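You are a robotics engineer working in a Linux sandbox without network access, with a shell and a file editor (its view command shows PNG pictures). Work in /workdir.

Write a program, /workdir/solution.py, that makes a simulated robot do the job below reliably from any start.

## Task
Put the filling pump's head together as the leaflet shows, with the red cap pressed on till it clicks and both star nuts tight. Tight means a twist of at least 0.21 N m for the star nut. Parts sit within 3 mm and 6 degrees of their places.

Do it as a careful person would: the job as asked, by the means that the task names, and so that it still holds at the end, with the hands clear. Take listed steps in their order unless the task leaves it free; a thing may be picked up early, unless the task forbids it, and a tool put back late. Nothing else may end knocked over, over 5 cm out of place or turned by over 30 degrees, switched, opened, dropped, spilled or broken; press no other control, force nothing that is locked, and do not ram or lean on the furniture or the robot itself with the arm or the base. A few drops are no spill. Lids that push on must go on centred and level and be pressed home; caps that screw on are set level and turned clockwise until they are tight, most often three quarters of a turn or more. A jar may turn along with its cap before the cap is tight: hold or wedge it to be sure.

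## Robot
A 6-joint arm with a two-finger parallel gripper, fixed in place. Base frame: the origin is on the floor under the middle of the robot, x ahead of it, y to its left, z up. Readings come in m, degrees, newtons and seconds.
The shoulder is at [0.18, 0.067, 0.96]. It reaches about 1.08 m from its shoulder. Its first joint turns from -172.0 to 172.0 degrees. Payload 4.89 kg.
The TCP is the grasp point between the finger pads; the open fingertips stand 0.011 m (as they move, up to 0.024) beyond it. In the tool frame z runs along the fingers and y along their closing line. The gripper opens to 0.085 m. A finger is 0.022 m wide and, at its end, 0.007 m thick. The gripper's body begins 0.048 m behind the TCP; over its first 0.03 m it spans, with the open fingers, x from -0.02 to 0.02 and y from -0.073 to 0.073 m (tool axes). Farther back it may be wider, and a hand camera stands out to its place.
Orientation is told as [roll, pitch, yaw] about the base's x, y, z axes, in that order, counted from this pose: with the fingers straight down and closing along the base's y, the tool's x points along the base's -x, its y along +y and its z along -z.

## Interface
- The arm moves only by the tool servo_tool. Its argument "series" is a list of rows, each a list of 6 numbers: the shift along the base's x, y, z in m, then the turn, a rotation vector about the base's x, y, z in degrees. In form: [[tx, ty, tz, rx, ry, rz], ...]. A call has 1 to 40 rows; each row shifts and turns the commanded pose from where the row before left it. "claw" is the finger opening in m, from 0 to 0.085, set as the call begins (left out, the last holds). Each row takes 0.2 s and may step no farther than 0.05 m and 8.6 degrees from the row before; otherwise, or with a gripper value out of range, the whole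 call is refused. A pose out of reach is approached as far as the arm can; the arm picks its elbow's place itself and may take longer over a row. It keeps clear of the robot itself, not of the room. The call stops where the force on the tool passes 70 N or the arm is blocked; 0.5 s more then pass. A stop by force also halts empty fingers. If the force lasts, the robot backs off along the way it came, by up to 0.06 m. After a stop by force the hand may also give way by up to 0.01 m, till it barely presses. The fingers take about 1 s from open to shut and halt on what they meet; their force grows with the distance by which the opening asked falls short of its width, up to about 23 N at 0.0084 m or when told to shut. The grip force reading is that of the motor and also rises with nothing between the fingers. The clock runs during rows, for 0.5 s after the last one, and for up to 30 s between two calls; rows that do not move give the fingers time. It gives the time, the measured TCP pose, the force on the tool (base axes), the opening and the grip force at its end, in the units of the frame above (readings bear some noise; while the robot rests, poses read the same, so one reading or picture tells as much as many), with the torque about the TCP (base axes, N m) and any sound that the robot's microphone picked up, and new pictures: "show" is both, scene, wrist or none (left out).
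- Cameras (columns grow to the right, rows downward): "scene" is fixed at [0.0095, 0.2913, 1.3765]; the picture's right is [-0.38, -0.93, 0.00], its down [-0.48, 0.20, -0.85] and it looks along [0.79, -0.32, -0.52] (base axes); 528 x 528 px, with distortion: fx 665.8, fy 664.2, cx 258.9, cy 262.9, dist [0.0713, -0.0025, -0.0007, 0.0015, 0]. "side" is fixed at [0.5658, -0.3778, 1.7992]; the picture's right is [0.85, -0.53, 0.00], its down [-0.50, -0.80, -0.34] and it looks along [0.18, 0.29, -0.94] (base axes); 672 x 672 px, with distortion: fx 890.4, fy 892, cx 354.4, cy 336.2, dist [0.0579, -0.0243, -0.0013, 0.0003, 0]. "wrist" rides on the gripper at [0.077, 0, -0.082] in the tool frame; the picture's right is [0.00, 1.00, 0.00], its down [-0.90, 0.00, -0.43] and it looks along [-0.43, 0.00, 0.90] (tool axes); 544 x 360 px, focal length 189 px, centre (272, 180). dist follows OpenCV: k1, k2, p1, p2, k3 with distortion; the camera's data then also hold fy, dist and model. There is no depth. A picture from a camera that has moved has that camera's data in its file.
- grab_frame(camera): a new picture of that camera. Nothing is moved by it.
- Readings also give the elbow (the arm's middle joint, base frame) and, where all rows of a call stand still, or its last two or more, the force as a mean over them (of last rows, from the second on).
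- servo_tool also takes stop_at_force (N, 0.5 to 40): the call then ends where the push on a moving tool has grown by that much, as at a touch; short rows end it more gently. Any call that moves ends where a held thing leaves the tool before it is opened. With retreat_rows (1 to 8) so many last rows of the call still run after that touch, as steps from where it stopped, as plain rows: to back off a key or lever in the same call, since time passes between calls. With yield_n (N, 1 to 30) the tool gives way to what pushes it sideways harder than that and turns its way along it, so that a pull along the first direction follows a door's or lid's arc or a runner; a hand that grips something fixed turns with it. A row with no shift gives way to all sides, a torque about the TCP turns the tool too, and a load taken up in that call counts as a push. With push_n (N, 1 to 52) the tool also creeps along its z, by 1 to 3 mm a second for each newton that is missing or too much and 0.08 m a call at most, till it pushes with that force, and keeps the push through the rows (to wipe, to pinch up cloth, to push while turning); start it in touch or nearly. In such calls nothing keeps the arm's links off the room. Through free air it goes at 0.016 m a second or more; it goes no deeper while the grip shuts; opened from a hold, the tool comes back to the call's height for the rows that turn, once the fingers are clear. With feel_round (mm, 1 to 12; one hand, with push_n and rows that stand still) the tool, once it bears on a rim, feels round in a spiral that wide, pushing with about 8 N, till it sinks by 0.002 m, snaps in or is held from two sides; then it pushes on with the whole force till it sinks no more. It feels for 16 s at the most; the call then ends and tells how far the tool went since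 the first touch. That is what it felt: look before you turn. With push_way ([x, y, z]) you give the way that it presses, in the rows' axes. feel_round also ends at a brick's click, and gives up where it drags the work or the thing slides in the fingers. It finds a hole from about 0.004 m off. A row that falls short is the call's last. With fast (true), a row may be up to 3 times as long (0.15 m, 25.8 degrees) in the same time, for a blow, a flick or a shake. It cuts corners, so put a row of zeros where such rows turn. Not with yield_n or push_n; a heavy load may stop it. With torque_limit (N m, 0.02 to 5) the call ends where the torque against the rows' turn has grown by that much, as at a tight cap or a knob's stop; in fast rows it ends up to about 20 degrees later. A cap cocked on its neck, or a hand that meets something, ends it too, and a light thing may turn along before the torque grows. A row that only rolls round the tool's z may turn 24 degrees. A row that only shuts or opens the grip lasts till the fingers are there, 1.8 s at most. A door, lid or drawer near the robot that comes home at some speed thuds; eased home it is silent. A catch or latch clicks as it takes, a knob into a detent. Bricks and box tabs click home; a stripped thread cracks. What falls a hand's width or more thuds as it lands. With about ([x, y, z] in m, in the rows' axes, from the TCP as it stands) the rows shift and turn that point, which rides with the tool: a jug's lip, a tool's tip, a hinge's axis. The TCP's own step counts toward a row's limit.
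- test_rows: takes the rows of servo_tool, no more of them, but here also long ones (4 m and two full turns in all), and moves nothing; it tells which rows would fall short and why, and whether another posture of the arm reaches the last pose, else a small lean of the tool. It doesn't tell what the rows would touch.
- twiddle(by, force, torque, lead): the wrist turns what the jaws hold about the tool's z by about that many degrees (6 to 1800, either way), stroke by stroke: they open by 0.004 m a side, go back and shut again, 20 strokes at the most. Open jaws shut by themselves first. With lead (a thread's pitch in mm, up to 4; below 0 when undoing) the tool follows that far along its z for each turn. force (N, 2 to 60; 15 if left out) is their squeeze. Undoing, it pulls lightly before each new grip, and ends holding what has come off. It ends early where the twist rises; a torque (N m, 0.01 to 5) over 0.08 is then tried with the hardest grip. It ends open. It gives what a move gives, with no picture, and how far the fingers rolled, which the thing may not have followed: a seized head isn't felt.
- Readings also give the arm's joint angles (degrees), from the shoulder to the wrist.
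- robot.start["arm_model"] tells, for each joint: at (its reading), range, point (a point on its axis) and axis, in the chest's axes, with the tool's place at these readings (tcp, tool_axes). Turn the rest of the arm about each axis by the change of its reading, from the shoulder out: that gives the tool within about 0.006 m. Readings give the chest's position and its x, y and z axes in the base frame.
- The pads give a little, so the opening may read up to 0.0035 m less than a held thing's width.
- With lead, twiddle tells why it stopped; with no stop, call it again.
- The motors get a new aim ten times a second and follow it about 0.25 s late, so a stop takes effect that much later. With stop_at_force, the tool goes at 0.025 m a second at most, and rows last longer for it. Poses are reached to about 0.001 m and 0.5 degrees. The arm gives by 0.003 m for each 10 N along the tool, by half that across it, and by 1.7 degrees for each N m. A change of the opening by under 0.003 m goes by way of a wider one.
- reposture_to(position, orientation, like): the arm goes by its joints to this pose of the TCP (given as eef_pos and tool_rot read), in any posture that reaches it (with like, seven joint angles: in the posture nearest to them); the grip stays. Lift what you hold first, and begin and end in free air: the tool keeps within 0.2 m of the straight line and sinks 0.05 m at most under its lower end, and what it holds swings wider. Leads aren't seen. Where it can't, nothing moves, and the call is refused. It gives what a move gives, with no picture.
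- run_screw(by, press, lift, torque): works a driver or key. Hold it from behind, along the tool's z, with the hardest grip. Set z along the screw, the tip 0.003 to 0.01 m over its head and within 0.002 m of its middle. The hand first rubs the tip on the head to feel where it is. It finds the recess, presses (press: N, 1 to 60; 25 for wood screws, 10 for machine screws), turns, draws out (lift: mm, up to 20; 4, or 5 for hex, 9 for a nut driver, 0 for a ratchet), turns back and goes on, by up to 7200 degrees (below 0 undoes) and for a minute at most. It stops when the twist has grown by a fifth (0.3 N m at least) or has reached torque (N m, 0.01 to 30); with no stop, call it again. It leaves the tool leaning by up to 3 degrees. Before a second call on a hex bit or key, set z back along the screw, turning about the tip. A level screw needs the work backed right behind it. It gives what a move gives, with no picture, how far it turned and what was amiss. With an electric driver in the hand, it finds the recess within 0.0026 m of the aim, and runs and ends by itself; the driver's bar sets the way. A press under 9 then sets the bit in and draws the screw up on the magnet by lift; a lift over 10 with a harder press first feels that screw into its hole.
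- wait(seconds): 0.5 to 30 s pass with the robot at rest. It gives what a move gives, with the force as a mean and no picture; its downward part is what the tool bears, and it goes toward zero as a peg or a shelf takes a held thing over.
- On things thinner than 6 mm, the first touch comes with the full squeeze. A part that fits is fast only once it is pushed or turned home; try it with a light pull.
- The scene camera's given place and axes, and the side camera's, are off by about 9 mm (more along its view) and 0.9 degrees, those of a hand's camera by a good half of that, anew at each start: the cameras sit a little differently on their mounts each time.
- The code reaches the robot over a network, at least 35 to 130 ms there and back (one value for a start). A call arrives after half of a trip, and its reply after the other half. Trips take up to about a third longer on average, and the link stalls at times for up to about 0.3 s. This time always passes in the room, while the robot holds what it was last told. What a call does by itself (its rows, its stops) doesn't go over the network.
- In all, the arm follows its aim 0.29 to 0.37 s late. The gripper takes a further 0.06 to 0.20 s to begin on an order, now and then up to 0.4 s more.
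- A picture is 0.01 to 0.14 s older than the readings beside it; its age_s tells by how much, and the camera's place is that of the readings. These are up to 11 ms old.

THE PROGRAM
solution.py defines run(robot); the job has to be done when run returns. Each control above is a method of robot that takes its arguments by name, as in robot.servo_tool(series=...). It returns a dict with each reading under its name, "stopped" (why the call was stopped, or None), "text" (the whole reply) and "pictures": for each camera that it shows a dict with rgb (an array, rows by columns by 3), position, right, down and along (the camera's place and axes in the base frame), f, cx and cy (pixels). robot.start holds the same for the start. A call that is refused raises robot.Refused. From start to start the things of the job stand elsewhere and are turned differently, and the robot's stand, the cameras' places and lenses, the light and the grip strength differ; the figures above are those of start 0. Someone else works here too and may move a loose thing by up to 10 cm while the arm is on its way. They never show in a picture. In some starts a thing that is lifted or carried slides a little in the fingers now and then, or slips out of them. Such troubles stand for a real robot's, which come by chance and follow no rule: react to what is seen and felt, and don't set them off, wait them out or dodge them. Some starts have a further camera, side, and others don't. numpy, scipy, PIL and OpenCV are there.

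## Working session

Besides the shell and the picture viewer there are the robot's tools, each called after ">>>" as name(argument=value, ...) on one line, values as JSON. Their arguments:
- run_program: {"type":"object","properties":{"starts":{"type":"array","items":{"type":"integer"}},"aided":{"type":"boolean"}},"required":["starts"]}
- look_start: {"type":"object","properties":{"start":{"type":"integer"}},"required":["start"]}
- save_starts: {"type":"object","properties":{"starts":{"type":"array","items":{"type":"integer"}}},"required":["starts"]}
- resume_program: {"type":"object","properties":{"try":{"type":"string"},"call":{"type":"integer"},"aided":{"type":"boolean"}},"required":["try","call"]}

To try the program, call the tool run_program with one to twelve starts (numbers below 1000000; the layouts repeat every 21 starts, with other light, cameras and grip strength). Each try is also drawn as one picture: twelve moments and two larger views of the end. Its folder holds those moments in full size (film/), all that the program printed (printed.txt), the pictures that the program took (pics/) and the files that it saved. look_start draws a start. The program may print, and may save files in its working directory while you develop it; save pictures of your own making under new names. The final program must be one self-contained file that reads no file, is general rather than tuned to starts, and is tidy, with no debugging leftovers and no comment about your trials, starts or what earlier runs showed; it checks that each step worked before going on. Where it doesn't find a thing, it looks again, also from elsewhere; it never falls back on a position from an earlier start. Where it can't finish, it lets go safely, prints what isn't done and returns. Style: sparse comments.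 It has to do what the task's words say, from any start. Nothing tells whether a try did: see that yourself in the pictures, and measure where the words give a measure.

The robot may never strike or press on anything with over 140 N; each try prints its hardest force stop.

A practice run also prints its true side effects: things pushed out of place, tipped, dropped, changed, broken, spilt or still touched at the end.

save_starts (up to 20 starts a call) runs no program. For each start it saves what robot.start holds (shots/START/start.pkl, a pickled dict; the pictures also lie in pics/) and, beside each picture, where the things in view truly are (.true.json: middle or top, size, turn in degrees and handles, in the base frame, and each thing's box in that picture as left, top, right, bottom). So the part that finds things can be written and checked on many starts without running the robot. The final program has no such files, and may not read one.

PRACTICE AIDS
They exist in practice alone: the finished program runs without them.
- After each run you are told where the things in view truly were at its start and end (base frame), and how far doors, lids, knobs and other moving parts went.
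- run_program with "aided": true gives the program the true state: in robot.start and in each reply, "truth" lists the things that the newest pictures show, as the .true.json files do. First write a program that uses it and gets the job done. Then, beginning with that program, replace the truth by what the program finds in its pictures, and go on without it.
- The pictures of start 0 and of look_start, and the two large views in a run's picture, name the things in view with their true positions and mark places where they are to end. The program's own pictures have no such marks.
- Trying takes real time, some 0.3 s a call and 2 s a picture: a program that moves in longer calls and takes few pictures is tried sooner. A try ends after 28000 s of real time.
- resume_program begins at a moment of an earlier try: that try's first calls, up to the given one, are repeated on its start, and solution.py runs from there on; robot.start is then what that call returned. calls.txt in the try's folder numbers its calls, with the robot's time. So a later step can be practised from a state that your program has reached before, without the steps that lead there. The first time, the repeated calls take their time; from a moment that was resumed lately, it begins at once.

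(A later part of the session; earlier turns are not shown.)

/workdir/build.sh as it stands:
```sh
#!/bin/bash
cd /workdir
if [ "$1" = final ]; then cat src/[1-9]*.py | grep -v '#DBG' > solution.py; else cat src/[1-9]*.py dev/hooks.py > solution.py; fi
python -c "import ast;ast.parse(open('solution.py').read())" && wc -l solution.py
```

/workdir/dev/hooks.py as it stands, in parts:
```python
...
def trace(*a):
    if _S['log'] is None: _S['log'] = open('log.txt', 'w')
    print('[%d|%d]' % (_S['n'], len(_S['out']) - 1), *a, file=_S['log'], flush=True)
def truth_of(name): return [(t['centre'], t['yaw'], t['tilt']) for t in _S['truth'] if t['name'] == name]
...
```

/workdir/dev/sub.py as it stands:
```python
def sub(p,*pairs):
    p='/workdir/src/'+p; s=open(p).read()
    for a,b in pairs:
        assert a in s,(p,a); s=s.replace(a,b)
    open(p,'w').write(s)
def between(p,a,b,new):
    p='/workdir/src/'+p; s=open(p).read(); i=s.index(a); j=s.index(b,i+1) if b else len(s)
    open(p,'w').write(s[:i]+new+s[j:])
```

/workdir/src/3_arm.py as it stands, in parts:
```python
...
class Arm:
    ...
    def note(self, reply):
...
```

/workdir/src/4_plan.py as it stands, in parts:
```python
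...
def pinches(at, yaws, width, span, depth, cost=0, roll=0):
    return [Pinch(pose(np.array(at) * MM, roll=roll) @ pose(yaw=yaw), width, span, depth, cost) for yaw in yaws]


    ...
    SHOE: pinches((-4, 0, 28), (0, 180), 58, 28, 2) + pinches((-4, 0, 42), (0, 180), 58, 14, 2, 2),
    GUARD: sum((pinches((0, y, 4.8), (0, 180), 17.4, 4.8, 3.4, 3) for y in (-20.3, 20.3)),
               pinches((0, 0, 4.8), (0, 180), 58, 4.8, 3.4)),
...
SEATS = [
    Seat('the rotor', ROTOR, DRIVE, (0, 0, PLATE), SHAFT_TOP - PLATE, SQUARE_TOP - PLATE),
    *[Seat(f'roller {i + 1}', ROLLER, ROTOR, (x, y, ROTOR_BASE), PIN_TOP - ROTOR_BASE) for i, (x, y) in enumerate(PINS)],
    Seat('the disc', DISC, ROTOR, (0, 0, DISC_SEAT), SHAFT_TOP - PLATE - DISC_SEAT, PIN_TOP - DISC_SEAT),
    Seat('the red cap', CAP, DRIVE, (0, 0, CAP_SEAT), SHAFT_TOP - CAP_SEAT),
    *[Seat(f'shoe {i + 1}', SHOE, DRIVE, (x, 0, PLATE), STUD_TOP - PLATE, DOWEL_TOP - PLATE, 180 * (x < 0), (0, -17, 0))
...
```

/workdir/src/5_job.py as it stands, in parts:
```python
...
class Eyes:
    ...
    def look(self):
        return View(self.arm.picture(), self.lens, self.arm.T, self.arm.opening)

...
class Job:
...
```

```bash
cd /workdir && cat src/5_job.py
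```

```text
# ---------------------------------------------------------------- looking

USUAL_BENCH = 0.75


class Eyes:
    """Keeps the picture of the bench true."""

    def __init__(self, arm, bench):
        self.arm, self.bench, self.lens = arm, bench, Lens()

    def look(self):
        return View(self.arm.picture(), self.lens, self.arm.T, self.arm.opening)

    def go(self, goal, opening=None):
        """Moves the empty hand, high enough to pass over whatever may have been moved."""
        arm, bench = self.arm, self.bench
        opening = arm.claw if opening is None else opening
        near = norm((goal[:3, 3] - arm.at)[:2]) < 0.02
        floor = 0.0 if near else bench.level + STUD_TOP * MM + 0.04
        if not arm.follow(bench.route(goal, max(opening, arm.opening), floor=floor, margin=0.02), claw=opening):
            arm.rise(0.05)
            raise Setback('the hand met something on its way')

    def look_at(self, point, swing=0, distance=0.2):
        self.go(self.bench.viewpoint(point, swing, distance))
        return self.look()

    def overview(self, point, level):
        arm, views = self.arm, []
        ahead = pose(yaw=arm.azimuth(point))
        for side in (-0.1, 0.1):
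            at = np.r_[point[:2], level + 0.34] + apply(ahead, (-0.04, side, 0))
            goal = arm.within_reach(tool_pose(at, arm.azimuth(at), -15))
            way = [shifted(arm.T, (goal[2, 3] - arm.at[2]) * UP)]
            first, last = (np.arctan2(*(T[:3, 3] - arm.shoulder)[1::-1]) for T in (arm.T, goal))
            for turn in np.arange(0.7, abs(last - first) - 0.3, 0.7) * np.sign(last - first):
                way.append(pose(arm.shoulder, np.degrees(turn)) @ pose(-arm.shoulder) @ way[0])
            if not arm.move(*way, goal, claw=0.085):
                raise Trouble('the arm met something while it looked for the kit')
            views.append(self.look())
        return views

    def likely_places(self):
        """Where the fixed cameras suggest the kit is, and then places all round the robot."""
        fixed = [View(p) for name, p in self.arm.robot.start['pictures'].items() if name != 'wrist']
        for view in fixed:
            centre = view.on_level(view.centre, USUAL_BENCH)
            for spot in view.spots(SHOE)[:1]:
                yield (view.on_level(spot.mean(0), USUAL_BENCH) + centre) / 2
        for yaw in (0, -45, -90, -135, 45, 90, 135):
            yield self.arm.shoulder + apply(pose(yaw=yaw), (0.7, 0, 0))

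    def find_kit(self):
        bench = self.bench
        for place in self.likely_places():
            guard = find_guard(self.overview(place, USUAL_BENCH), USUAL_BENCH)
            trace('place', place, 'guard', guard and guard.score)  #DBG
            if guard is None or guard.score < 0.5:
                continue
            bench.level, aim = guard.T[2, 3], guard.middle
            for _ in range(3):
                views = self.overview(aim, bench.level)
                drive = find_large(views, DRIVE, pose(bench.level * UP), [BRIGHT], 2.5 * MM)
                trace('drive', drive.middle, drive.score)  #DBG
                if drive.score > 0.5 and norm((drive.middle - aim)[:2]) < 0.22:
                    bench.drive = drive
                    return views
                aim = drive.middle if drive.score > 0.5 else aim + 0.12 * unit(aim - self.arm.shoulder)
        raise Trouble('the kit was not found')

    def find_leaflet(self, views):
        bench = self.bench
        stance = shifted(LEAFLET_STANCE, bench.level * UP)
        leaflet = find_large(views, LEAFLET, stance, [WARM, np.array([1.5, 0.5, -0.5])], 6 * MM, [bench.drive])
        trace('leaflet', leaflet.middle, heading(leaflet.T), leaflet.score)  #DBG
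        if leaflet.score > 0.35 and leaflet.distance(bench.drive.T[None, :3, 3])[0] > 0.03:
            bench.leaflet = leaflet

    def lacking(self, kind):
        return kind.count - sum(t.kind is kind for t in self.bench.things)

    def gather(self, views, least=0.55):
        """Adds the parts that stand upright in the views and are not known yet."""
        bench = self.bench
        for kind in sorted(PARTS, key=lambda k: -k.radius):
            if self.lacking(kind):
                for part in find_parts(views, kind, bench.level, bench.things):
                    apart = bench.room(apply(part.T, kind.middle[None])) > 0.004
                    if self.lacking(kind) and part.score > least and apart and norm(part.middle - bench.drive.middle) < 0.65:
                        bench.loose.append(part)
                        trace('  found', kind.name, part.middle, round(part.score, 2), error(part))  #DBG

    def survey(self):
        arm, bench = self.arm, self.bench
        views = self.find_kit()
        centre = bench.drive.T[:3, 3].copy()
        views += self.overview(centre, bench.level)
        self.find_leaflet(views)
        self.gather(views, 0.5)
        close = []
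        for swing, height, tilt in ((0, .23, 0), (-75, .19, -25), (-150, .185, 0), (0, .195, 25), (75, .19, -20), (150, .185, 0)):
            T = tool_pose(centre + height * UP, arm.azimuth(centre) + swing, tilt)
            if arm.reaches(T) and bench.clearance(T, arm.claw) > 0.02:
                self.go(T)
                close.append(self.look())
        rise = calibrate(close, [bench.drive] + bench.loose, self.lens)
        bench.level += rise
        arm.agree_with(close)
        for view in views:
            view.mask_fingers()
        trace('level', bench.level, self.lens.error * 1000, 'drive', rate(close, bench.drive), error(bench.drive))  #DBG
        if rate(close, bench.drive, bench.things) < 0.5:
            raise Setback('the drive is not where it was seen')
        if bench.leaflet:
            bench.leaflet.T[2, 3] += rise
            fit(views + close, bench.leaflet, bench.things, reaches=(6, 4, 2))
        bench.loose = []
        self.gather(close + views)
        for kind in PARTS:
            if self.lacking(kind):
                self.hunt(kind)
        feet = [apply(t.T, t.kind.hull)[:, :2] for t in bench.loose + [bench.drive]]
        bench.area = cv2.convexHull(np.vstack(feet).astype(np.float32))[:, 0]

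    def hunt(self, kind, near=None):
        """Looks for a missing part, first near a place and then all round the drive."""
        bench, lacking = self.bench, self.lacking(kind)
        centre = bench.drive.T[:3, 3]
        places = [] if near is None else [np.r_[near[:2], bench.level]] * 2
        places += [centre + apply(pose(yaw=self.arm.azimuth(centre) + yaw), (r, 0, 0))
                   for r, yaws in ((0.2, (0, 90, 180, 270)), (0.38, range(30, 360, 60))) for yaw in yaws]
        for i, place in enumerate(places):
            if bench.leaflet and bench.leaflet.distance(place[None] + 0.1 * UP)[0] < 0:
                continue
            self.gather([self.look_at(place, 70 * (i % 2), 0.28)], 0.6)
            if self.lacking(kind) < lacking:
                return

    def confirm(self, view, part):
        """Corrects the part's place from a close view; forgets the part if it is not there."""
        seen = search(view, part.kind, part.T, [t for t in self.bench.things if t is not part])
        trace('  confirm', part.kind.name, (seen.middle - part.middle) * 1000, round(seen.score, 2), error(seen))  #DBG
        if seen.score < 0.45:
            self.bench.loose.remove(part)
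            return False
        turn = wrap(turn_between(part.T, seen.T)[2], part.kind.symmetry) if part.kind.symmetry else 0
        part.T = shifted(turned(part.T, part.kind, turn), seen.middle - part.middle)
        return True

    def refresh(self, view):
        """Drops loose parts that have left their places, and finds them again if they show."""
        bench = self.bench
        for part in list(bench.loose):
            if norm(view.eye - part.middle) < 0.36 and Sight(view, part, bench.things).share > 0.8:
                others = [t for t in bench.things if t is not part]
                if rate([view], part, others) < 0.3 and search(view, part.kind, part.T, others, angles=[0]).score < 0.35:
                    trace('  gone', part.kind.name, part.middle)  #DBG
                    bench.loose.remove(part)
        self.gather([view], 0.62)

    def follow_head(self, views, load=()):
        """Corrects the place of the drive with all that is on it; tells whether the views bear it out."""
        bench = self.bench
        group = [bench.drive] + bench.seated
        around = bench.things + list(load)

        def support(things):
            sights = [Sight(v, t, things + around[1 + bool(bench.leaflet) + len(bench.seated):]).measure(1.5) for v in views for t in things]
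            return sum(s.support() for s in sights) / max(sum(s.weight.sum() for s in sights), 20)

        before, moved = support(group), [t.copy() for t in group]
        fit(views, moved[0], moved + bench.loose + list(load), [3 * MM, 3 * MM, *LEVEL[2:5], 0.04],
            reaches=(5, 3, 2, 1.5), riders=moved[1:])
        after = support(moved)
        shift = norm(apply(moved[0].T, DRIVE.hull) - apply(bench.drive.T, DRIVE.hull)).max()
        trace('  head', round(before, 2), round(after, 2), 'shift %.2f' % (shift * 1000), error(moved[0]))  #DBG
        share = 1.0 if shift > 0.8 * MM and after > before + 0.05 else 0.4
        step = share * np.r_[moved[0].middle - bench.drive.middle, np.radians(turn_between(bench.drive.T, moved[0].T))]
        for thing, pivot in [(t, bench.drive.middle) for t in group]:
            nudge(thing, step, pivot)
        return max(before, after) > 0.33


# ---------------------------------------------------------------- the job

class Job:
    def __init__(self, robot):
        self.arm = Arm(robot)
        self.bench = Bench(self.arm)
        self.eyes = Eyes(self.arm, self.bench)
        self.todo = list(SEATS)
        self.held = self.in_hand = self.width = self.last_seen = None

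    def run(self):
        self.eyes.survey()
        while self.todo:
            seat = self.todo[0]
            for attempt in range(8):
                try:
                    trace('==', seat.name, 't', self.arm.reply['t'])  #DBG
                    self.install(seat)
                    break
                except Setback as setback:
                    trace('SETBACK', setback)  #DBG
                    if attempt == 7:
                        raise Trouble(str(setback))
                    self.clear_hand()
            self.todo.pop(0)
        self.arm.rise(0.1)

    # ---- taking and carrying

    def choose(self, seat):
        bench = self.bench
        if not any(t.kind is seat.kind for t in bench.loose):
            self.eyes.hunt(seat.kind, self.last_seen)
        parts = sorted((t for t in bench.loose if t.kind is seat.kind), key=lambda t: norm(t.middle - bench.drive.middle))
        if not parts:
            raise Trouble(f'the {seat.kind.name} was not found')
        for planner in (bench.direct_plan, bench.staging_plan):
            for part in parts:
                plan = planner(part, seat)
                if plan:
                    return plan
        raise Trouble(f'there is no way to take the {seat.kind.name} where it lies')

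    def take(self, seat):
        """Takes a part for the seat in a grip that suits it, by way of a free spot if need be."""
        arm, bench, eyes = self.arm, self.bench, self.eyes
        for _ in range(8):
            plan = self.choose(seat)
            part, planned = plan.part, plan.part.T
            self.last_seen = part.middle
            top = max(apply(part.T, part.kind.hull)[:, 2].max() + 0.02, bench.level + 0.07)
            above = part.T @ plan.hold
            above = shifted(above, (top + tip_reach(plan.opening) - above[2, 3]) * UP)
            trace('  plan', 'direct' if plan.spot is None else ('stage', plan.spot[:3, 3]), 'lean %.0f' % lean(above @ FINGERS_DOWN), 'roll %.0f' % arm.posture(above)[2], 'room %.1f' % (bench.clearance(part.T @ plan.hold, plan.opening, part) * 1000))  #DBG
            eyes.go(arm.within_reach(above), plan.opening)
            view = eyes.look()
            there = eyes.confirm(view, part)
            eyes.refresh(view)
            if not there or norm((part.T - planned)[:3, 3]) > 0.01 or norm(turn_between(planned, part.T)) > 10:
                continue
            if bench.clearance(part.T @ plan.hold, plan.opening, part) < MM:
                continue
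            self.grasp(plan)
            if plan.spot is None:
                return plan
            self.set_down(plan.spot)
        raise Setback(f'the {seat.kind.name} could not be taken')

    def grasp(self, plan):
        arm, part = self.arm, plan.part
        goal = part.T @ plan.hold
        over = arm.within_reach(shifted(goal, (arm.at[2] - goal[2, 3]) * UP))
        if not arm.move(over, shifted(goal, 0.003 * UP), step=0.006, stop_at_force=6):
            arm.rise(0.06)
            self.bench.loose.remove(part)
            raise Setback(f'the fingers met something beside the {part.kind.name}')
        arm.settle(goal)
        arm.grip(0)
        self.bench.loose.remove(part)
        trace('  grasp', (goal[:3, 3] - arm.at) * 1000, 'w %.1f' % (arm.opening * 1000), arm.force)  #DBG
        if abs(arm.opening - plan.width) > 3.5 * MM:
            arm.grip(plan.opening)
            arm.rise(0.06)
            raise Setback(f'the {part.kind.name} did not come between the fingers')
        self.held, self.width, self.in_hand = part, plan.width, inv(arm.T) @ part.T
        self.in_hand[1, 3] = inv(plan.hold)[1, 3]

    def still_held(self):
        if self.arm.opening < self.width - 4 * MM:
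            part, self.held = self.held, None
            self.last_seen = self.arm.at
            raise Setback(f'the {part.kind.name} slipped out of the fingers')
        self.held.T = self.arm.T @ self.in_hand

    def carry(self, T):
        """Carries the held part to a pose, as low as the things on the way allow."""
        hull = self.held.kind.hull[::2]
        load = apply(self.in_hand, np.vstack([hull, hull * (0.5, 0.5, 1)]))
        arrived = self.arm.follow(self.bench.route(T @ inv(self.in_hand), self.width, load))
        self.still_held()
        if not arrived:
            raise Setback(f'the {self.held.kind.name} met something on its way')

    def let_go(self, play=RELEASE, lift=0.06):
        part, self.held = self.held, None
        self.arm.grip(max(self.arm.opening, self.width) + play)
        self.arm.rise(lift)
        return part

    def set_down(self, spot):
        self.carry(shifted(spot, 0.018 * UP))
        self.arm.servo([[0, 0, -1.5 * MM, 0, 0, 0]] * 30, stop_at_force=4)
        self.still_held()
        trace('  set down', (self.held.T - spot)[:3, 3] * 1000, self.arm.reply['stopped'])  #DBG
        part = self.let_go(10 * MM)
        part.T = shifted(spot, (part.middle - apply(spot, part.kind.middle)) * (1, 1, 0))
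        self.bench.loose.append(part)

    def clear_hand(self):
        """Sets what the hand still holds on a free spot."""
        if self.held:
            try:
                self.still_held()
                part, hold = self.held, inv(self.in_hand)
                spots = [pose(at, heading(part.T) + yaw) for at in self.bench.free_spots(part) for yaw in (0, 45, -45, 90, -90)]
                self.set_down(max(spots, key=lambda T: min(self.bench.pick_room(part, hold, self.width, T)[0], 0.01)))
            except Setback:
                if self.held:
                    raise Trouble(f'the {self.held.kind.name} could not be set down')

    # ---- seating

    def measure_hold(self, view):
        """Finds how the part really sits in the fingers."""
        arm, part = self.arm, self.held
        axes, expected = arm.T[:3, :3], part.T.copy()
        fit([view], part, spread=[1.5 * MM, MM, 0.2 * MM, 0.003, 0.006, 0.03], axes=axes)
        slid = (part.T - expected)[:3, 3] @ axes
        trace('  hold', slid * 1000, turn_between(expected, part.T) @ axes, round(part.score, 2), 'true', held_error(Thing(part.kind, expected), arm))  #DBG
        if part.score < 0.5 or abs(slid[0]) > 1.2 * MM:
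            trials = []
            for pitch in (0, -10, 10, -20, 20):
                for down in (0, 4 * MM, 8 * MM, -4 * MM):
                    trial = Thing(part.kind, shifted(expected, down * axes[:, 2]))
                    nudge(trial, np.r_[0, 0, 0, np.radians(pitch) * axes[:, 1]], trial.middle)
                    score, shift = Sight(view, trial).best_shift(12)
                    trial.T = shifted(trial.T, view.on_level(view.project(trial.middle) + shift, trial.middle[2]) - trial.middle)
                    trials.append((score, trial))
            trials = [fit([view], t, spread=[3 * MM, MM, 3 * MM, 0.005, 0.1, 0.05], axes=axes)
                      for _, t in sorted(trials, key=lambda trial: -trial[0])[:4]]
            best = max(trials, key=lambda t: t.score)
            part.T, part.score = best.T, best.score
            trace('  SLID', (part.T - expected)[:3, 3] @ axes * 1000, turn_between(expected, part.T) @ axes, round(part.score, 2))  #DBG
            if part.score < 0.45:
                part.T = expected
                raise Setback(f'the {part.kind.name} does not sit in the fingers as it should')
        self.in_hand = inv(arm.T) @ part.T

    def height_over(self, place):
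        self.still_held()
        return self.held.T[2, 3] - place[2, 3]

    def lower(self, seat, place, force=7):
        """Lowers the part, slowly where it may meet something; returns how high over its seat it stays."""
        height, rows = self.height_over(place), []
        marks = [h for h in (seat.entry, seat.catch, THREAD_END * MM + self.bench.level - place[2, 3], 0.0) if h is not None]
        while height > -3 * MM and len(rows) < 40:
            step = 1.2 * MM if any(-2.5 * MM < height - h < 4.5 * MM for h in marks) else 4 * MM
            rows.append([0, 0, -step, 0, 0, 0])
            height -= step
        self.arm.servo(rows, stop_at_force=force)
        trace('  lower %.1f' % (self.height_over(place) * 1000), 'off', (self.held.T - place)[:2, 3] * 1000, self.arm.force, bool(self.arm.reply['stopped']), self.arm.reply.get('heard'))  #DBG
        return self.height_over(place)

    def feel(self, place, radius):
        self.arm.servo([STILL] * 3, push_n=8, feel_round=radius)
        trace('  feel %.1f' % (self.height_over(place) * 1000), 'off', (self.held.T - place)[:2, 3] * 1000, self.arm.force, self.arm.reply['t'], self.arm.reply['stopped'], [l for l in self.arm.reply['text'].split('\n') if 'felt' in l or 'feel' in l])  #DBG
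        return self.height_over(place)

    def slide_on(self, seat, place, enough=2 * MM):
        """Slides the part down its peg, feeling round or turning it a little where it does not go."""
        arm, turns = self.arm, [2.5, -2.5, 5, -5, 7.5, -7.5]
        arm.settle(shifted(place, (seat.entry + 2.5 * MM) * UP) @ inv(self.in_hand))
        height, stuck = self.lower(seat, place), 0
        while height > enough:
            before = height
            if stuck and seat.catch and abs(height - seat.catch) < 4 * MM and turns:
                pivot, T = apply(self.held.T, seat.pivot), shifted(self.held.T, 2.5 * MM * UP)
                turn = pose(pivot, turns.pop(0) + wrap(heading(place) - heading(T))) @ pose(-pivot)
                arm.settle(turn @ T @ inv(self.in_hand))
                height = self.lower(seat, place)
            elif stuck < 2:
                height = self.feel(place, 2.5 + 2 * stuck)
            else:
                arm.rise(seat.entry - height + 0.01)
                raise Setback(f'{seat.name} does not go down its peg')
            stuck = stuck + 1 if height > before - 2 * MM else 0

    def press_home(self, place):
        arm = self.arm
        for force in (12, 18):
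            if 'snap' not in arm.heard:
                arm.servo([[0, 0, -0.7 * MM, 0, 0, 0]] * 16, stop_at_force=force)
                trace('  press', force, self.height_over(place) * 1000, arm.force, arm.reply['stopped'], arm.heard.split())  #DBG

    def install(self, seat):
        arm, bench, eyes = self.arm, self.bench, self.eyes
        plan = self.take(seat)
        turn = pose(yaw=plan.turn)
        self.carry(shifted(bench.place_of(seat) @ turn, (seat.entry + 0.012) * UP))
        view = eyes.look()
        self.measure_hold(view)
        if not eyes.follow_head([view], [self.held]):
            raise Setback('the drive is not where it was')
        place = bench.place_of(seat) @ turn
        if seat.kind is NUT:
            self.screw_on(seat, place)
        else:
            arm.heard = ''
            self.slide_on(seat, place, 3.5 * MM if seat.kind is CAP else 2 * MM)
        if seat.kind is CAP:
            self.press_home(place)
        part = self.let_go(lift=bench.level + STUD_TOP * MM + 0.04 - arm.at[2] if seat.kind is not NUT else 0.04)
        self.inspect(seat, part, place)

    def screw_on(self, seat, place):
        arm = self.arm
        arm.settle(shifted(place, (seat.entry + 2.5 * MM) * UP) @ inv(self.in_hand), 0.4 * MM)
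        self.lower(seat, place, 5)
        for _ in range(4):
            reply = arm.note(arm.robot.twiddle(by=720, lead=1.25, torque=0.3))
            trace('  twiddle', ((arm.T @ self.in_hand) - place)[:3, 3] * 1000, {k: reply.get(k) for k in ('t', 'stopped', 'fingers rolled', 'strokes', 'heard', 'grip_width', 'mean force', 'wrist_torque')})  #DBG
            self.eyes.look(); trace(truth_of('star nut'), truth_of('pump drive'))  #DBG
            if reply['stopped']:
                break

    def inspect(self, seat, part, place):
        """Checks that the part sits where it belongs, and takes note of how the head stands now."""
        arm, bench, eyes = self.arm, self.bench, self.eyes
        views = [eyes.look()]
        if seat.kind is ROTOR:
            eyes.go(tool_pose(arm.at, heading(arm.T) + 80 * np.sign(arm.posture(arm.T)[2])))
            views.append(eyes.look())
        part.T = place
        bench.seated.append(part)
        eyes.follow_head(views)
        fit(views, part, bench.things, [MM, MM, *LEVEL[2:5], 0.1 if seat.kind is not NUT else 1])
        rotor = bench.seated[0]
        if seat.kind is ROLLER:
            fit(views, rotor, bench.things, [0.4 * MM, 0.4 * MM, *LEVEL[2:5], 0.05], riders=bench.seated[1:])
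        off = inv(bench.place_of(seat)) @ part.T
        trace('  inspect', off[:3, 3] * 1000, round(wrap(heading(off), seat.kind.symmetry or 1), 1), round(part.score, 2), error(part), 'rotor %.1f' % wrap(heading(inv(bench.drive.T) @ rotor.T), 90))  #DBG
        eyes.refresh(views[0])


def run(robot):
    robot = spy(robot)  #DBG
    job = Job(robot)
    try:
        job.run()
    except (Trouble, Setback) as trouble:
        print(f'Stopped: {trouble}. Not done:', ', '.join(seat.name for seat in job.todo))
    finally:  #DBG
        dump(job)  #DBG
```

```bash
cd /workdir && cut -c1-200 runs/009_start9/log.txt | tail -45; cut -c1-260 runs/009_start2/log.txt | tail -32 | grep -v "^.*twiddle \[" ; cat runs/009_start2/printed.txt | tail; ls runs/009_start2
```

```text
[168|40]   grasp [-0.32 -0.26  0.05] w 12.8 [-1.5  0.3  0.2]
[170|40] SETBACK the guard did not come between the fingers
[170|40] == the guard t 375.1
[172|41]   found guard [ 0.3  -0.51  0.75] 0.62 err [0.2 0.8 0.2] 0 tilt 0
[172|41]   plan direct lean 0 roll 8 room 15.4
[174|42]   confirm guard [0.26 0.18 0.  ] 0.71 err [0.5 1.  0.2] 0 tilt 0
[179|42]   grasp [-0.04  0.18 -0.75] w 12.7 [0.8 0.6 0.9]
[181|42] SETBACK the guard did not come between the fingers
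[181|42] == the guard t 394.6
[183|43]   found guard [ 0.31 -0.51  0.75] 0.62 err [0.5 0.7 0.2] 0 tilt 0
[183|43]   plan direct lean 0 roll 8 room 14.0
[185|44]   confirm guard [0.66 0.25 0.  ] 0.76 err [1.1 1.  0.2] -0 tilt 0
[189|44]   grasp [-0.01  0.46 -0.15] w 12.7 [-0.4  0.9  1.6]
[191|44] SETBACK the guard did not come between the fingers
[191|44] == the guard t 412.9
[193|45]   found guard [ 0.31 -0.51  0.75] 0.63 err [0.3 0.5 0.2] -1 tilt 0
[193|45]   plan direct lean 0 roll 9 room 12.9
[195|46]   confirm guard [0.29 0.28 0.  ] 0.75 err [0.6 0.8 0.2] -0 tilt 0
[201|46]   grasp [-0.18 -0.64 -0.95] w 12.6 [ 0.  -0.7 -0.2]
[203|46] SETBACK the guard did not come between the fingers
[203|46] == the guard t 433.3
[205|47]   found guard [ 0.31 -0.51  0.75] 0.63 err [0.8 0.9 0.2] -1 tilt 0
[205|47]   plan direct lean 0 roll 9 room 12.2
[207|48]   confirm guard [ 0.35 -0.1   0.  ] 0.74 err [1.2 0.8 0.2] -1 tilt 0
[212|48]   grasp [0.45 0.05 0.75] w 12.6 [ 0.6  0.  -1.3]
[214|48] SETBACK the guard did not come between the fingers
[214|48] == the guard t 452.3
[216|49]   found guard [ 0.31 -0.51  0.75] 0.62 err [1.  0.7 0.2] -0 tilt 0
[216|49]   plan direct lean 0 roll 10 room 11.9
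[218|50]   confirm guard [ 0.2  -0.08  0.  ] 0.73 err [1.2 0.7 0.2] 0 tilt 0
[223|50]   grasp [ 0.4   0.03 -0.15] w 13.0 [0.  0.3 1.2]
[225|50] SETBACK the guard did not come between the fingers
[225|50] == the guard t 471.4
[227|51]   found guard [ 0.32 -0.51  0.75] 0.63 err [0.9 0.7 0.2] -0 tilt 0
[227|51]   plan direct lean 0 roll 10 room 11.3
[229|52]   confirm guard [0.39 0.19 0.  ] 0.72 err [1.3 0.9 0.2] 0 tilt 0
[232|52]   grasp [0.14 0.42 0.25] w 13.0 [ 0.4 -0.4 -0.1]
[234|52] SETBACK the guard did not come between the fingers
[234|52] == the guard t 488.6
[236|53]   found guard [ 0.32 -0.51  0.75] 0.63 err [0.3 0.8 0.2] -0 tilt 0
[236|53]   plan direct lean 0 roll 10 room 10.4
[238|54]   confirm guard [0.09 0.31 0.  ] 0.74 err [0.4 1.1 0.2] -0 tilt 0
[241|54]   grasp [-0.22  0.17  0.25] w 12.8 [0.4 0.  2.1]
[243|54] SETBACK the guard did not come between the fingers
[243|54] END t 506.1 cpu 38 left ['the guard', 'star nut 1', 'star nut 2']
[212|57]   head 0.65 0.67 shift 0.30 err [0.4 0.1 0.3] -0 tilt 0
[217|57]   lower 12.6 off [-0.05 -0.3 ] [0.1 0.4 0.2] True None
[219|58] [([0.502, -0.493, 0.882], 29.0, 0), ([0.518, -0.73, 0.748], 0.0, 0)] [([0.52, -0.438, 0.811], -91.0, 0)]
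[221|59] [([0.502, -0.493, 0.88], 30.0, 0), ([0.518, -0.73, 0.748], 0.0, 0)] [([0.52, -0.438, 0.811], -91.0, 0)]
[223|60] [([0.502, -0.493, 0.877], 30.0, 0), ([0.518, -0.73, 0.748], 0.0, 0)] [([0.52, -0.438, 0.811], -91.0, 0)]
[224|60]     ! twiddle 702.9 the twist at the wrist rose to the torque asked for None [0.502, -0.4936, 0.9014] 0.0422 [-0.2, -0.4, -0.3]
[225|61] [([0.502, -0.493, 0.876], 175.0, 0), ([0.518, -0.73, 0.748], 0.0, 0)] [([0.52, -0.438, 0.811], -91.0, 0)]
[228|62]   head 0.61 0.62 shift 0.30 err [0.2 0.  0.3] 0 tilt 0
[228|62]   inspect [0.74 0.2  0.  ] -2.6 0.31 err [0.1 0.  0.7] -29 tilt 0 rotor 0.7
[228|62] == star nut 2 t 706.4
[228|62]   plan direct lean 0 roll -7 room 20.5
[230|63]   confirm star nut [0.26 0.94 0.  ] 0.92 err [0.1 0.4 0.7] -0 tilt 0
[235|63]   grasp [0.56 0.08 0.17] w 27.7 [ 1.1  0.7 -0.2]
[237|64]   hold [-0.29 -0.16 -0.01] [-0.   -0.02 -0.25] 0.84 true [ 0.6 -1.   0.5] tilt 1
[237|64]   head 0.53 0.57 shift 1.02 err [ 0.5 -0.4  0.3] -0 tilt 0
[242|64]   lower 12.9 off [0.16 0.17] [-0.4  0.5  0.7] True None
[244|65] [([0.502, -0.493, 0.876], 175.0, 0), ([0.538, -0.382, 0.882], 28.0, 0)] [([0.52, -0.438, 0.811], -91.0, 0)]
[246|66] [([0.502, -0.493, 0.876], 175.0, 0), ([0.538, -0.382, 0.88], 29.0, 0)] [([0.52, -0.438, 0.811], -91.0, 0)]
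[248|67] [([0.502, -0.493, 0.876], 175.0, 0), ([0.538, -0.382, 0.877], 30.0, 0)] [([0.52, -0.438, 0.811], -91.0, 0)]
[249|67]     ! twiddle 924.9 the twist at the wrist rose to the torque asked for None [0.5378, -0.381, 0.9039] 0.0419 [0.7, 0.1, 0.0]
[250|68] [([0.502, -0.493, 0.876], 175.0, 0), ([0.538, -0.382, 0.876], -171.0, 0)] [([0.52, -0.438, 0.811], -91.0, 0)]
[253|69]   head 0.57 0.58 shift 0.45 err [0.2 0.1 0.3] -0 tilt 0
[253|69]   inspect [ 0.83  0.28 -0.  ] -15.9 0.61 err [0.1 0.4 0.7] 4 tilt 0 rotor 0.7
[254|69] END t 931.1 cpu 42 left []
calls.txt
film
film.png
log.txt
out.pkl
pics
printed.txt
solution.py
```

View /workdir/start0/pics/000_scene.png

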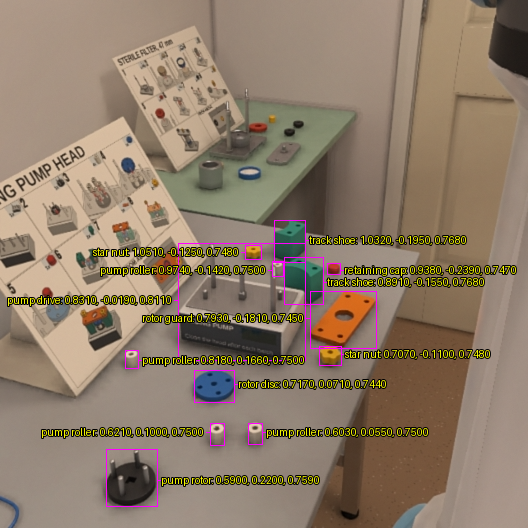

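```bash
cd /workdir && grep -h -B3 -A6 "left the tool" runs/*/log.txt | cut -c1-190 | head -90; sed -n 222,228p runs/009_start2/calls.txt | cut -c1-200
cat > solution.py <<'E'
import numpy as np
def run(robot):
    Z=[0]*6
    print(robot.start['text'][:600])
    r=robot.servo_tool(series=[Z]*4,claw=0); print(r['grip_width'],r['tool_rot'],r['wrist_torque'],r['joint angles'])
    for i in range(45):
        r=robot.servo_tool(series=[[0,0,0,0,0,-2],Z,Z,Z])
        print(i,r['tool_rot'][2],r['grip_width'],r['wrist_torque'],r.get('mean force'),r.get('heard'),r['stopped'])
        if r.get('heard'): break
    robot.servo_tool(series=[Z]*4,claw=0.05)
E
```

```text
     settle [-0.44 -0.65  1.07] [-0.32  0.01 -0.1 ]
   down t 180.5 at [-284.16  138.57   21.6 ] F [-0.4 -0.2  0.5] M [ 0.    0.02 -0.04] w 69.4 0.0 None {'chest position': [0.0001, -0.0001, 0.9599], 'chest axes': [[1.0, 0.0, 0.0], [0.0, 1.0,
   closed t 182.4 at [-284.48  138.6    21.9 ] F [ 0.3 -0.6 -0.3] M [0.02 0.02 0.  ] w 57.7 30.8 None {'mean force': [-0.1, -0.11, 0.25], 'chest position': [0.0001, -0.0001, 0.9599], 'chest 
   hover t 186.2 at [-11.74   7.99 190.6 ] F [ 0.1 -0.6 -1.6] M [0.12 0.04 0.02] w 0.0 25.3 stopped in row 17: the held thing left the tool; the commanded pose is now the measured one {'ches
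  in hand [0.02 0.04 0.  ] [-0.02 -0.04 -0.81] 0.0914413730913225
     settle [1.23 1.15 0.4 ] [-0.17  0.1  -0.29]
     settle [-0.57 -0.25  0.2 ] [ 0.17 -0.27  0.21]
     settle [-0.57 -0.25 -1.  ] [-0.17  0.1  -0.29]
     settle [ 0.83 -0.55  0.1 ] [ 0.17 -0.27  0.21]
     settle [0.13 0.55 0.3 ] [-0.17  0.1  -0.29]
--
     settle [ 1.04 -0.6   0.26] [0.07 0.07 0.38]
   down t 245.4 at [244.34 -36.61  53.6 ] F [0.  0.6 0.1] M [ 0.   -0.02  0.02] w 70.0 0.2 None {'chest position': [-0.0001, -0.0001, 0.9599], 'chest axes': [[1.0, 0.0, 0.0], [0.0, 1.0, 0.0]
   closed t 247.1 at [244.88 -36.63  54.  ] F [-1.1  0.1 -0.1] M [-0.03  0.04  0.03] w 58.0 31.1 None {'mean force': [0.01, -0.06, 0.25], 'chest position': [-0.0001, -0.0001, 0.9599], 'chest
   hover t 249.3 at [191.46 -25.81 196.  ] F [0.5 1.1 3.3] M [-0.07  0.05  0.01] w 0.0 21.9 stopped in row 8: the held thing left the tool; the commanded pose is now the measured one {'chest
  in hand [1.02 0.11 0.02] [ 0.01 -0.02  1.81] 0.013022308717901176
     settle [2.81 1.66 5.03] [-0.21  0.    0.05]
     settle [-1.19  0.16 -0.47] [-0.21  0.    0.05]
     settle [-0.49  0.66 -0.47] [-0.21  0.    0.05]
     settle [ 0.51 -0.34 -0.27] [ 0.5  -0.1   0.05]
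     settle [-0.29  0.76 -0.77] [-0.21  0.    0.05]
--
[44|21]   plan direct lean 0 roll -1 room 19.6
[46|22]   confirm rotor [ 0.24 -0.15 -0.  ] 0.77 err [0.9 0.3 0.3] -0 tilt 0
[49|22]   grasp [-0.41 -0.06  0.03] w 57.5 [ 0.6 -0.2  0.7]
[50|22]     ! servo_tool 138.5 stopped in row 17: the held thing left the tool; the commanded pose is now the measured one None [0.5126, -0.4211, 0.9225] 0.0168 [-0.1, 1.4, 0.4]
[50|22] SETBACK the rotor slipped out of the fingers
[50|22] == the rotor t 138.5
[52|23]   found rotor [ 0.37 -0.39  0.76] 0.79 err [0.3 0.6 0.3] -0 tilt 0
[52|23]   plan direct lean 0 roll 20 room 17.6
[54|24]   confirm rotor [ 0.18 -0.09  0.  ] 0.77 err [0.5 0.5 0.3] -0 tilt 0
[59|24]   grasp [ 0.45  0.12 -0.27] w 57.5 [-0.1  0.   0.4]
222 667.0 s twiddle
223 667.1 s grab_frame
224 702.9 s twiddle
225 703.0 s grab_frame
226 704.8 s servo_tool
227 706.4 s servo_tool
228 706.5 s grab_frame
```

>>> resume_program(try="009_start2", call=224, aided=true)

```text
start 2: the program ran to its end; ended at 608 s after 47 calls; force stops 2, the hardest at 71 N; side effects: none; picture: runs/010_start2/film.png
truly, at the start (base frame, m): pump drive middle [0.52, -0.438, 0.811], turned -91.0 degrees; pump rotor middle [0.388, -0.212, 0.759], turned -53.0 degrees; pump roller middle [0.344, -0.426, 0.75], turned -127.0 degrees; pump roller middle [0.59, -0.561, 0.75], turned 10.0 degrees; pump roller middle [0.33, -0.628, 0.75], turned -28.0 degrees; pump roller middle [0.397, -0.444, 0.75], turned -38.0 degrees; rotor disc middle [0.654, -0.254, 0.744], turned 62.0 degrees; track shoe middle [0.617, -0.638, 0.768], turned 100.0 degrees; track shoe middle [0.616, -0.742, 0.768], turned -10.0 degrees; rotor guard middle [0.404, -0.568, 0.745], turned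 -92.0 degrees; retaining cap middle [0.441, -0.729, 0.747], turned 152.0 degrees; star nut middle [0.517, -0.656, 0.748], turned -26.0 degrees; star nut middle [0.518, -0.73, 0.748], turned 0.0 degrees; red source line middle [0.705, 0.024, 0.743]; blue source line middle [0.705, -0.065, 0.743]; red line plug middle [0.831, 0.003, 0.746], turned -90.0 degrees
truly, at the end (base frame, m): pump drive middle [0.53, -0.369, 0.811], turned -48.0 degrees; pump rotor middle [0.472, -0.341, 0.825], turned 179.0 degrees; pump roller middle [0.541, -0.382, 0.812], turned -125.0 degrees; pump roller middle [0.59, -0.561, 0.75], turned 10.0 degrees; pump roller middle [0.554, -0.363, 0.812], turned 94.0 degrees; pump roller middle [0.397, -0.444, 0.75], turned -38.0 degrees; rotor disc middle [0.628, -0.266, 0.744], turned 75.0 degrees; track shoe middle [0.617, -0.638, 0.768], turned 100.0 degrees; track shoe middle [0.616, -0.742, 0.768], turned -10.0 degrees; rotor guard middle [0.404, -0.568, 0.745], turned -92.0 degrees; retaining cap middle [0.441, -0.729, 0.747], turned 152.0 degrees; star nut middle [0.517, -0.656, 0.748], turned -26.0 degrees; star nut middle [0.518, -0.73, 0.748], turned 0.0 degrees; blue source line middle [0.705, -0.065, 0.743]; pump leaflet middle [0.886, -0.55, 0.873], turned -94.0 degrees; blue line plug middle [0.831, -0.087, 0.746], turned -90.0 degrees

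7 -1.0 0.0003 [-0.03, -0.02, 0.02] [-0.05, 0.17, -0.09] None None
8 -3.0 0.0003 [-0.05, 0.0, 0.0] [-0.17, 0.04, 0.07] None None
9 -5.0 0.0003 [0.03, 0.01, -0.01] [-0.18, -0.03, 0.03] None None
10 -7.0 0.0003 [-0.01, 0.02, -0.03] [0.03, 0.04, -0.13] None None
11 -9.0 0.0003 [-0.01, -0.01, 0.03] [-0.13, -0.2, 0.08] None None
12 -10.9 0.0003 [0.02, -0.02, 0.0] [-0.1, 0.17, 0.03] None None
13 -13.1 0.0003 [0.04, -0.01, 0.05] [0.18, -0.08, -0.1] None None
14 -15.0 0.0003 [-0.02, 0.02, -0.01] [-0.09, -0.13, 0.09] None None
15 -17.0 0.0003 [0.0, 0.01, -0.02] [0.18, -0.03, -0.06] None None
16 -19.0 0.0003 [0.01, -0.02, -0.03] [-0.16, 0.08, -0.02] None None
17 -20.9 0.0003 [0.0, -0.01, 0.0] [-0.06, -0.13, 0.07] None None
18 -23.0 0.0003 [-0.04, 0.01, 0.01] [0.26, -0.04, 0.0] None None
19 -25.0 0.0003 [0.02, -0.02, 0.02] [0.0, 0.13, 0.21] None None
20 -26.9 0.0003 [0.01, -0.01, -0.02] [-0.12, 0.05, -0.02] None None
21 -29.0 0.0003 [0.02, -0.03, -0.04] [-0.07, 0.15, -0.01] None None
22 -31.0 0.0003 [0.02, 0.06, 0.0] [-0.26, -0.11, 0.07] None None
23 -33.0 0.0003 [-0.02, -0.02, -0.02] [0.04, -0.02, -0.11] None None
24 -35.0 0.0003 [-0.02, 0.01, 0.03] [0.1, -0.03, -0.01] None None
25 -36.8 0.0003 [0.05, -0.02, -0.01] [0.16, 0.28, 0.09] None None
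26 -38.8 0.0003 [0.01, -0.01, 0.01] [-0.35, -0.18, 0.05] None None
27 -40.8 0.0003 [0.02, 0.0, 0.01] [0.04, 0.11, 0.13] None None
28 -42.8 0.0003 [-0.02, 0.01, 0.01] [-0.13, 0.24, -0.34] None None
29 -44.9 0.0003 [0.01, 0.01, 0.01] [-0.17, -0.02, 0.21] None None
30 -47.0 0.0003 [0.02, 0.0, -0.01] [0.3, -0.1, -0.12] None None
31 -48.7 0.0003 [-0.03, -0.01, 0.02] [0.08, -0.18, 0.16] None None
32 -50.8 0.0003 [0.0, 0.01, 0.01] [-0.28, 0.34, 0.09] None None
33 -52.8 0.0003 [-0.01, 0.03, -0.02] [0.04, -0.17, 0.22] None None
34 -54.9 0.0003 [0.0, 0.02, 0.0] [0.07, 0.18, -0.04] None None
35 -57.0 0.0003 [0.06, 0.01, -0.01] [0.12, -0.29, 0.08] None None
36 -59.0 0.0003 [0.0, 0.02, 0.0] [-0.01, 0.13, -0.3] None None
37 -61.0 0.0003 [-0.01, -0.01, -0.01] [0.02, -0.02, 0.21] None None
38 -62.7 0.0003 [-0.02, 0.01, 0.03] [0.2, 0.02, 0.07] None None
39 -64.8 0.0003 [0.0, 0.01, -0.01] [0.08, -0.01, -0.03] None None
40 -66.9 0.0003 [0.01, -0.01, 0.0] [-0.16, 0.01, -0.3] None None
41 -68.9 0.0003 [-0.01, 0.0, 0.02] [-0.14, -0.06, -0.09] None None
42 -71.0 0.0003 [-0.02, 0.01, -0.01] [-0.12, 0.03, -0.2] None None
43 -73.0 0.0003 [0.0, -0.02, -0.01] [-0.1, -0.29, 0.17] None None
44 -75.0 0.0003 [-0.01, 0.0, -0.02] [-0.11, 0.1, -0.15] None None
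```

```bash
cd /workdir && python - <<'E'
import sys; sys.path.insert(0,'dev')
from sub import *
sub('src/4_plan.py',("pinches((0, y, 4.8), (0, 180), 17.4, 4.8, 3.4, 3) for y in (-20.3, 20.3)","pinches((0, y, 4.8), (0, 180), 13.2, 4.8, 3.4, 3) for y in (-22.4, 22.4)"))
E
./build.sh; cat >> solution.py <<'E'

_old=Job.screw_on
def _new(self, seat, place):
    _old(self, seat, place)
    if seat is SEATS[-1]:
        r=self.arm.robot; Z=[0]*6
        trace(self.arm.reply['text'])
        d=r.servo_tool(series=[Z]*4,claw=0); trace(d['grip_width'],d['tool_rot'],d['wrist_torque'],d['joint angles'],d['finger_force'])
        for i in range(30):
            d=r.servo_tool(series=[[0,0,0,0,0,-2],Z,Z,Z])
            trace('TQ',i,d['tool_rot'][2],d['grip_width'],d['wrist_torque'],d.get('mean force'),d.get('heard'),d['stopped'])
            if i%3==0:
                self.eyes.look(); trace(truth_of('star nut'), truth_of('pump drive'))
            if d.get('heard'): break
        self.arm.note(d)
Job.screw_on=_new
E
```

```text
1546 solution.pyTraceback (most recent call last):
  File "<stdin>", line 3, in <module>
  File "/workdir/dev/sub.py", line 2, in sub
    p='/workdir/src/'+p; s=open(p).read()
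                           ~~~~^^^
FileNotFoundError: [Errno 2] No such file or directory: '/workdir/src/src/4_plan.py'
```

>>> run_program(starts=[9,17], aided=true)

```text
start 9: the program ran to its end; ended at 484 s after 240 calls; force stops 0; side effects: none; picture: runs/011_start9/film.png
truly, at the start (base frame, m): pump drive middle [0.448, -0.492, 0.811], turned 177.0 degrees; pump rotor middle [0.573, -0.301, 0.759], turned -145.0 degrees; pump roller middle [0.348, -0.327, 0.75], turned 70.0 degrees; pump roller middle [0.332, -0.716, 0.75], turned -28.0 degrees; pump roller middle [0.3, -0.411, 0.75], turned -52.0 degrees; pump roller middle [0.506, -0.336, 0.75], turned -106.0 degrees; rotor disc middle [0.419, -0.289, 0.744], turned -135.0 degrees; track shoe middle [0.285, -0.787, 0.768], turned -15.0 degrees; track shoe middle [0.497, -0.747, 0.768], turned -172.0 degrees; rotor guard middle [0.301, -0.513, 0.745], turned -87.0 degrees; retaining cap middle [0.412, -0.742, 0.747], turned 144.0 degrees; star nut middle [0.361, -0.66, 0.748], turned 110.0 degrees; star nut middle [0.418, -0.608, 0.748], turned -131.0 degrees; blue source line middle [0.605, -0.065, 0.743]; blue line plug middle [0.732, -0.087, 0.746], turned -90.0 degrees
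truly, at the end (base frame, m): pump drive middle [0.448, -0.492, 0.811], turned 177.0 degrees; pump rotor middle [0.447, -0.493, 0.821], turned 176.0 degrees; pump roller middle [0.427, -0.492, 0.822], turned 134.0 degrees; pump roller middle [0.446, -0.514, 0.822], turned -43.0 degrees; pump roller middle [0.449, -0.471, 0.822], turned -61.0 degrees; pump roller middle [0.468, -0.495, 0.822], turned -62.0 degrees; rotor disc middle [0.447, -0.493, 0.836], turned -94.0 degrees; track shoe middle [0.398, -0.49, 0.83], turned 177.0 degrees; track shoe middle [0.496, -0.495, 0.83], turned -3.0 degrees; rotor guard middle [0.322, -0.513, 0.745], turned -89.0 degrees; retaining cap middle [0.448, -0.492, 0.848], turned 155.0 degrees; star nut middle [0.361, -0.66, 0.748], turned 110.0 degrees; star nut middle [0.418, -0.608, 0.748], turned -131.0 degrees; pump leaflet middle [0.686, -0.581, 0.873], turned -89.0 degrees
Stopped: the guard did not come between the fingers. Not done: the guard, star nut 1, star nut 2

start 17: the program ran to its end; ended at 508 s after 229 calls; force stops 0; side effects: none; picture: runs/011_start17/film.png
truly, at the start (base frame, m): pump drive middle [0.646, -0.395, 0.811], turned 149.0 degrees; pump rotor middle [0.691, -0.199, 0.759], turned 9.0 degrees; pump roller middle [0.739, -0.31, 0.75], turned 84.0 degrees; pump roller middle [0.801, -0.247, 0.75], turned 113.0 degrees; pump roller middle [0.86, -0.265, 0.75], turned -3.0 degrees; pump roller middle [0.445, -0.4, 0.75], turned -62.0 degrees; rotor disc middle [0.767, -0.143, 0.744], turned 60.0 degrees; track shoe middle [0.801, -0.328, 0.768], turned 121.0 degrees; track shoe middle [0.536, -0.5, 0.768], turned -26.0 degrees; rotor guard middle [0.557, -0.261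, 0.745], turned 41.0 degrees; retaining cap middle [0.623, -0.536, 0.747], turned -45.0 degrees; star nut middle [0.39, -0.566, 0.748], turned -89.0 degrees; star nut middle [0.52, -0.668, 0.748], turned 77.0 degrees
truly, at the end (base frame, m): pump drive middle [0.646, -0.395, 0.811], turned 149.0 degrees; pump rotor middle [0.645, -0.395, 0.821], turned -29.0 degrees; pump roller middle [0.663, -0.405, 0.822], turned 94.0 degrees; pump roller middle [0.627, -0.385, 0.822], turned 122.0 degrees; pump roller middle [0.635, -0.414, 0.822], turned -107.0 degrees; pump roller middle [0.655, -0.377, 0.822], turned -111.0 degrees; rotor disc middle [0.645, -0.395, 0.836], turned -30.0 degrees; track shoe middle [0.603, -0.369, 0.83], turned 149.0 degrees; track shoe middle [0.688, -0.42, 0.83], turned -32.0 degrees; rotor guard middle [0.498, -0.313, 0.745], turned 40.0 degrees; retaining cap middle [0.646, -0.395, 0.848], turned -28.0 degrees; star nut middle [0.39, -0.566, 0.748], turned -89.0 degrees; star nut middle [0.52, -0.668, 0.748], turned 77.0 degrees; pump leaflet middle [0.795, -0.62, 0.873], turned -130.0 degrees
Stopped: the fingers met something beside the guard. Not done: the guard, star nut 1, star nut 2
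```

```bash
cd /workdir && python - <<'E'
import sys; sys.path.insert(0,'dev')
from sub import *
sub('4_plan.py',("pinches((0, y, 4.8), (0, 180), 17.4, 4.8, 3.4, 3) for y in (-20.3, 20.3)","pinches((0, y, 4.8), (0, 180), 13.2, 4.8, 3.4, 3) for y in (-22.4, 22.4)"))
E
grep -n "13.2" src/4_plan.py; cat dev/sub.py; grep -n "== the guard" runs/011_start17/log.txt | head -1;  sed -n '/== the guard/,$p' runs/011_start17/log.txt | cut -c1-200 | head -60; grep -h guard runs/011_start17/log.txt | head -5
```

```text
31:    GUARD: sum((pinches((0, y, 4.8), (0, 180), 13.2, 4.8, 3.4, 3) for y in (-22.4, 22.4)),
def sub(p,*pairs):
    p='/workdir/src/'+p; s=open(p).read()
    for a,b in pairs:
        assert a in s,(p,a); s=s.replace(a,b)
    open(p,'w').write(s)
def between(p,a,b,new):
    p='/workdir/src/'+p; s=open(p).read(); i=s.index(a); j=s.index(b,i+1) if b else len(s)
    open(p,'w').write(s[:i]+new+s[j:])
117:[152|39] == the guard t 342.0
[152|39] == the guard t 342.0
[152|39]   plan direct lean 0 roll -83 room 17.1
[154|40]   confirm guard [ 0.36 -0.82  0.  ] 0.84 err [-0.3 -1.  -0.6] 0 tilt 0
[157|40]   grasp [-0.09  0.43  0.16] w 12.8 [-0.2 -1.1 -0.2]
[159|40] SETBACK the guard did not come between the fingers
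[159|40] == the guard t 357.5
[161|41]   found guard [ 0.56 -0.26  0.74] 0.69 err [-0.7 -0.2 -0.6] 0 tilt 0
[161|41]   plan direct lean 0 roll -82 room 16.5
[163|42]   confirm guard [ 0.43 -0.19  0.  ] 0.83 err [-0.3 -0.4 -0.6] 0 tilt 0
[168|42]   grasp [-0.35  0.43 -0.14] w 12.8 [ 0.9 -0.9 -0.5]
[170|42] SETBACK the guard did not come between the fingers
[170|42] == the guard t 380.2
[172|43]   found guard [ 0.56 -0.27  0.74] 0.67 err [-0.8 -0.5 -0.6] -0 tilt 0
[172|43]   plan direct lean 0 roll -82 room 14.5
[174|44]   confirm guard [ 0.44 -0.01  0.  ] 0.87 err [-0.3 -0.5 -0.6] -0 tilt 0
[178|44]   grasp [-0.33  0.37 -0.04] w 12.8 [-0.8 -0.4  0.4]
[180|44] SETBACK the guard did not come between the fingers
[180|44] == the guard t 401.8
[182|45]   found guard [ 0.56 -0.27  0.74] 0.69 err [-0.8 -0.8 -0.6] -0 tilt 0
[182|45]   plan direct lean 0 roll -82 room 13.2
[184|46]   confirm guard [0.08 0.02 0.  ] 0.84 err [-0.7 -0.8 -0.6] -0 tilt 0
[188|46]   grasp [ 0.15 -0.58 -0.35] w 12.8 [ 0.  -0.1  1. ]
[190|46] SETBACK the guard did not come between the fingers
[190|46] == the guard t 423.6
[192|47]   found guard [ 0.56 -0.27  0.74] 0.68 err [-0.8 -0.4 -0.6] 0 tilt 0
[192|47]   plan direct lean 0 roll -82 room 12.5
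[194|48]   confirm guard [ 0.44 -0.07  0.  ] 0.85 err [-0.4 -0.5 -0.6] 0 tilt 0
[200|48]   grasp [ 0.26  1.04 -0.04] w 12.9 [ 0.5 -0.6 -0.6]
[202|48] SETBACK the guard did not come between the fingers
[202|48] == the guard t 447.6
[204|49]   found guard [ 0.57 -0.27  0.74] 0.67 err [-1.  -0.6 -0.6] 0 tilt 0
[204|49]   plan direct lean 0 roll -82 room 12.0
[206|50]   confirm guard [0.6 0.  0. ] 0.87 err [-0.4 -0.6 -0.6] 0 tilt 0
[212|50]   grasp [ 0.29 -0.61 -0.04] w 12.8 [ 0.4 -0.2  0.1]
[214|50] SETBACK the guard did not come between the fingers
[214|50] == the guard t 471.6
[216|51]   found guard [ 0.57 -0.27  0.74] 0.69 err [-0.7 -1.  -0.6] 0 tilt 0
[216|51]   plan direct lean 0 roll -82 room 11.9
[218|52]   confirm guard [ 0.23 -0.12 -0.  ] 0.83 err [-0.5 -1.1 -0.6] -0 tilt 0
[221|52]   grasp [0.01 0.01 0.25] w 12.7 [ 0.9 -0.7 -0.7]
[223|52] SETBACK the guard did not come between the fingers
[223|52] == the guard t 492.2
[225|53]   found guard [ 0.57 -0.28  0.74] 0.67 err [-0.2 -0.8 -0.6] -0 tilt 0
[225|53]   plan direct lean 0 roll -81 room 11.9
[227|54]   confirm guard [-0.09 -0.15  0.  ] 0.84 err [-0.3 -0.9 -0.6] -0 tilt 0
[229|54] SETBACK the fingers met something beside the guard
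[229|54] END t 508.1 cpu 39 left ['the guard', 'star nut 1', 'star nut 2']
[4|1] place [ 0.68 -0.36  0.75] guard 0.7638565379900301
[12|5]   found guard [ 0.56 -0.26  0.74] 0.77 err [ 0.8 -1.4 -1.5] 1 tilt 0
[24|11]   found guard [ 0.56 -0.26  0.74] 0.78 err [-0.7 -0.2 -0.6] 0 tilt 0
[152|39] == the guard t 342.0
[154|40]   confirm guard [ 0.36 -0.82  0.  ] 0.84 err [-0.3 -1.  -0.6] 0 tilt 0
```

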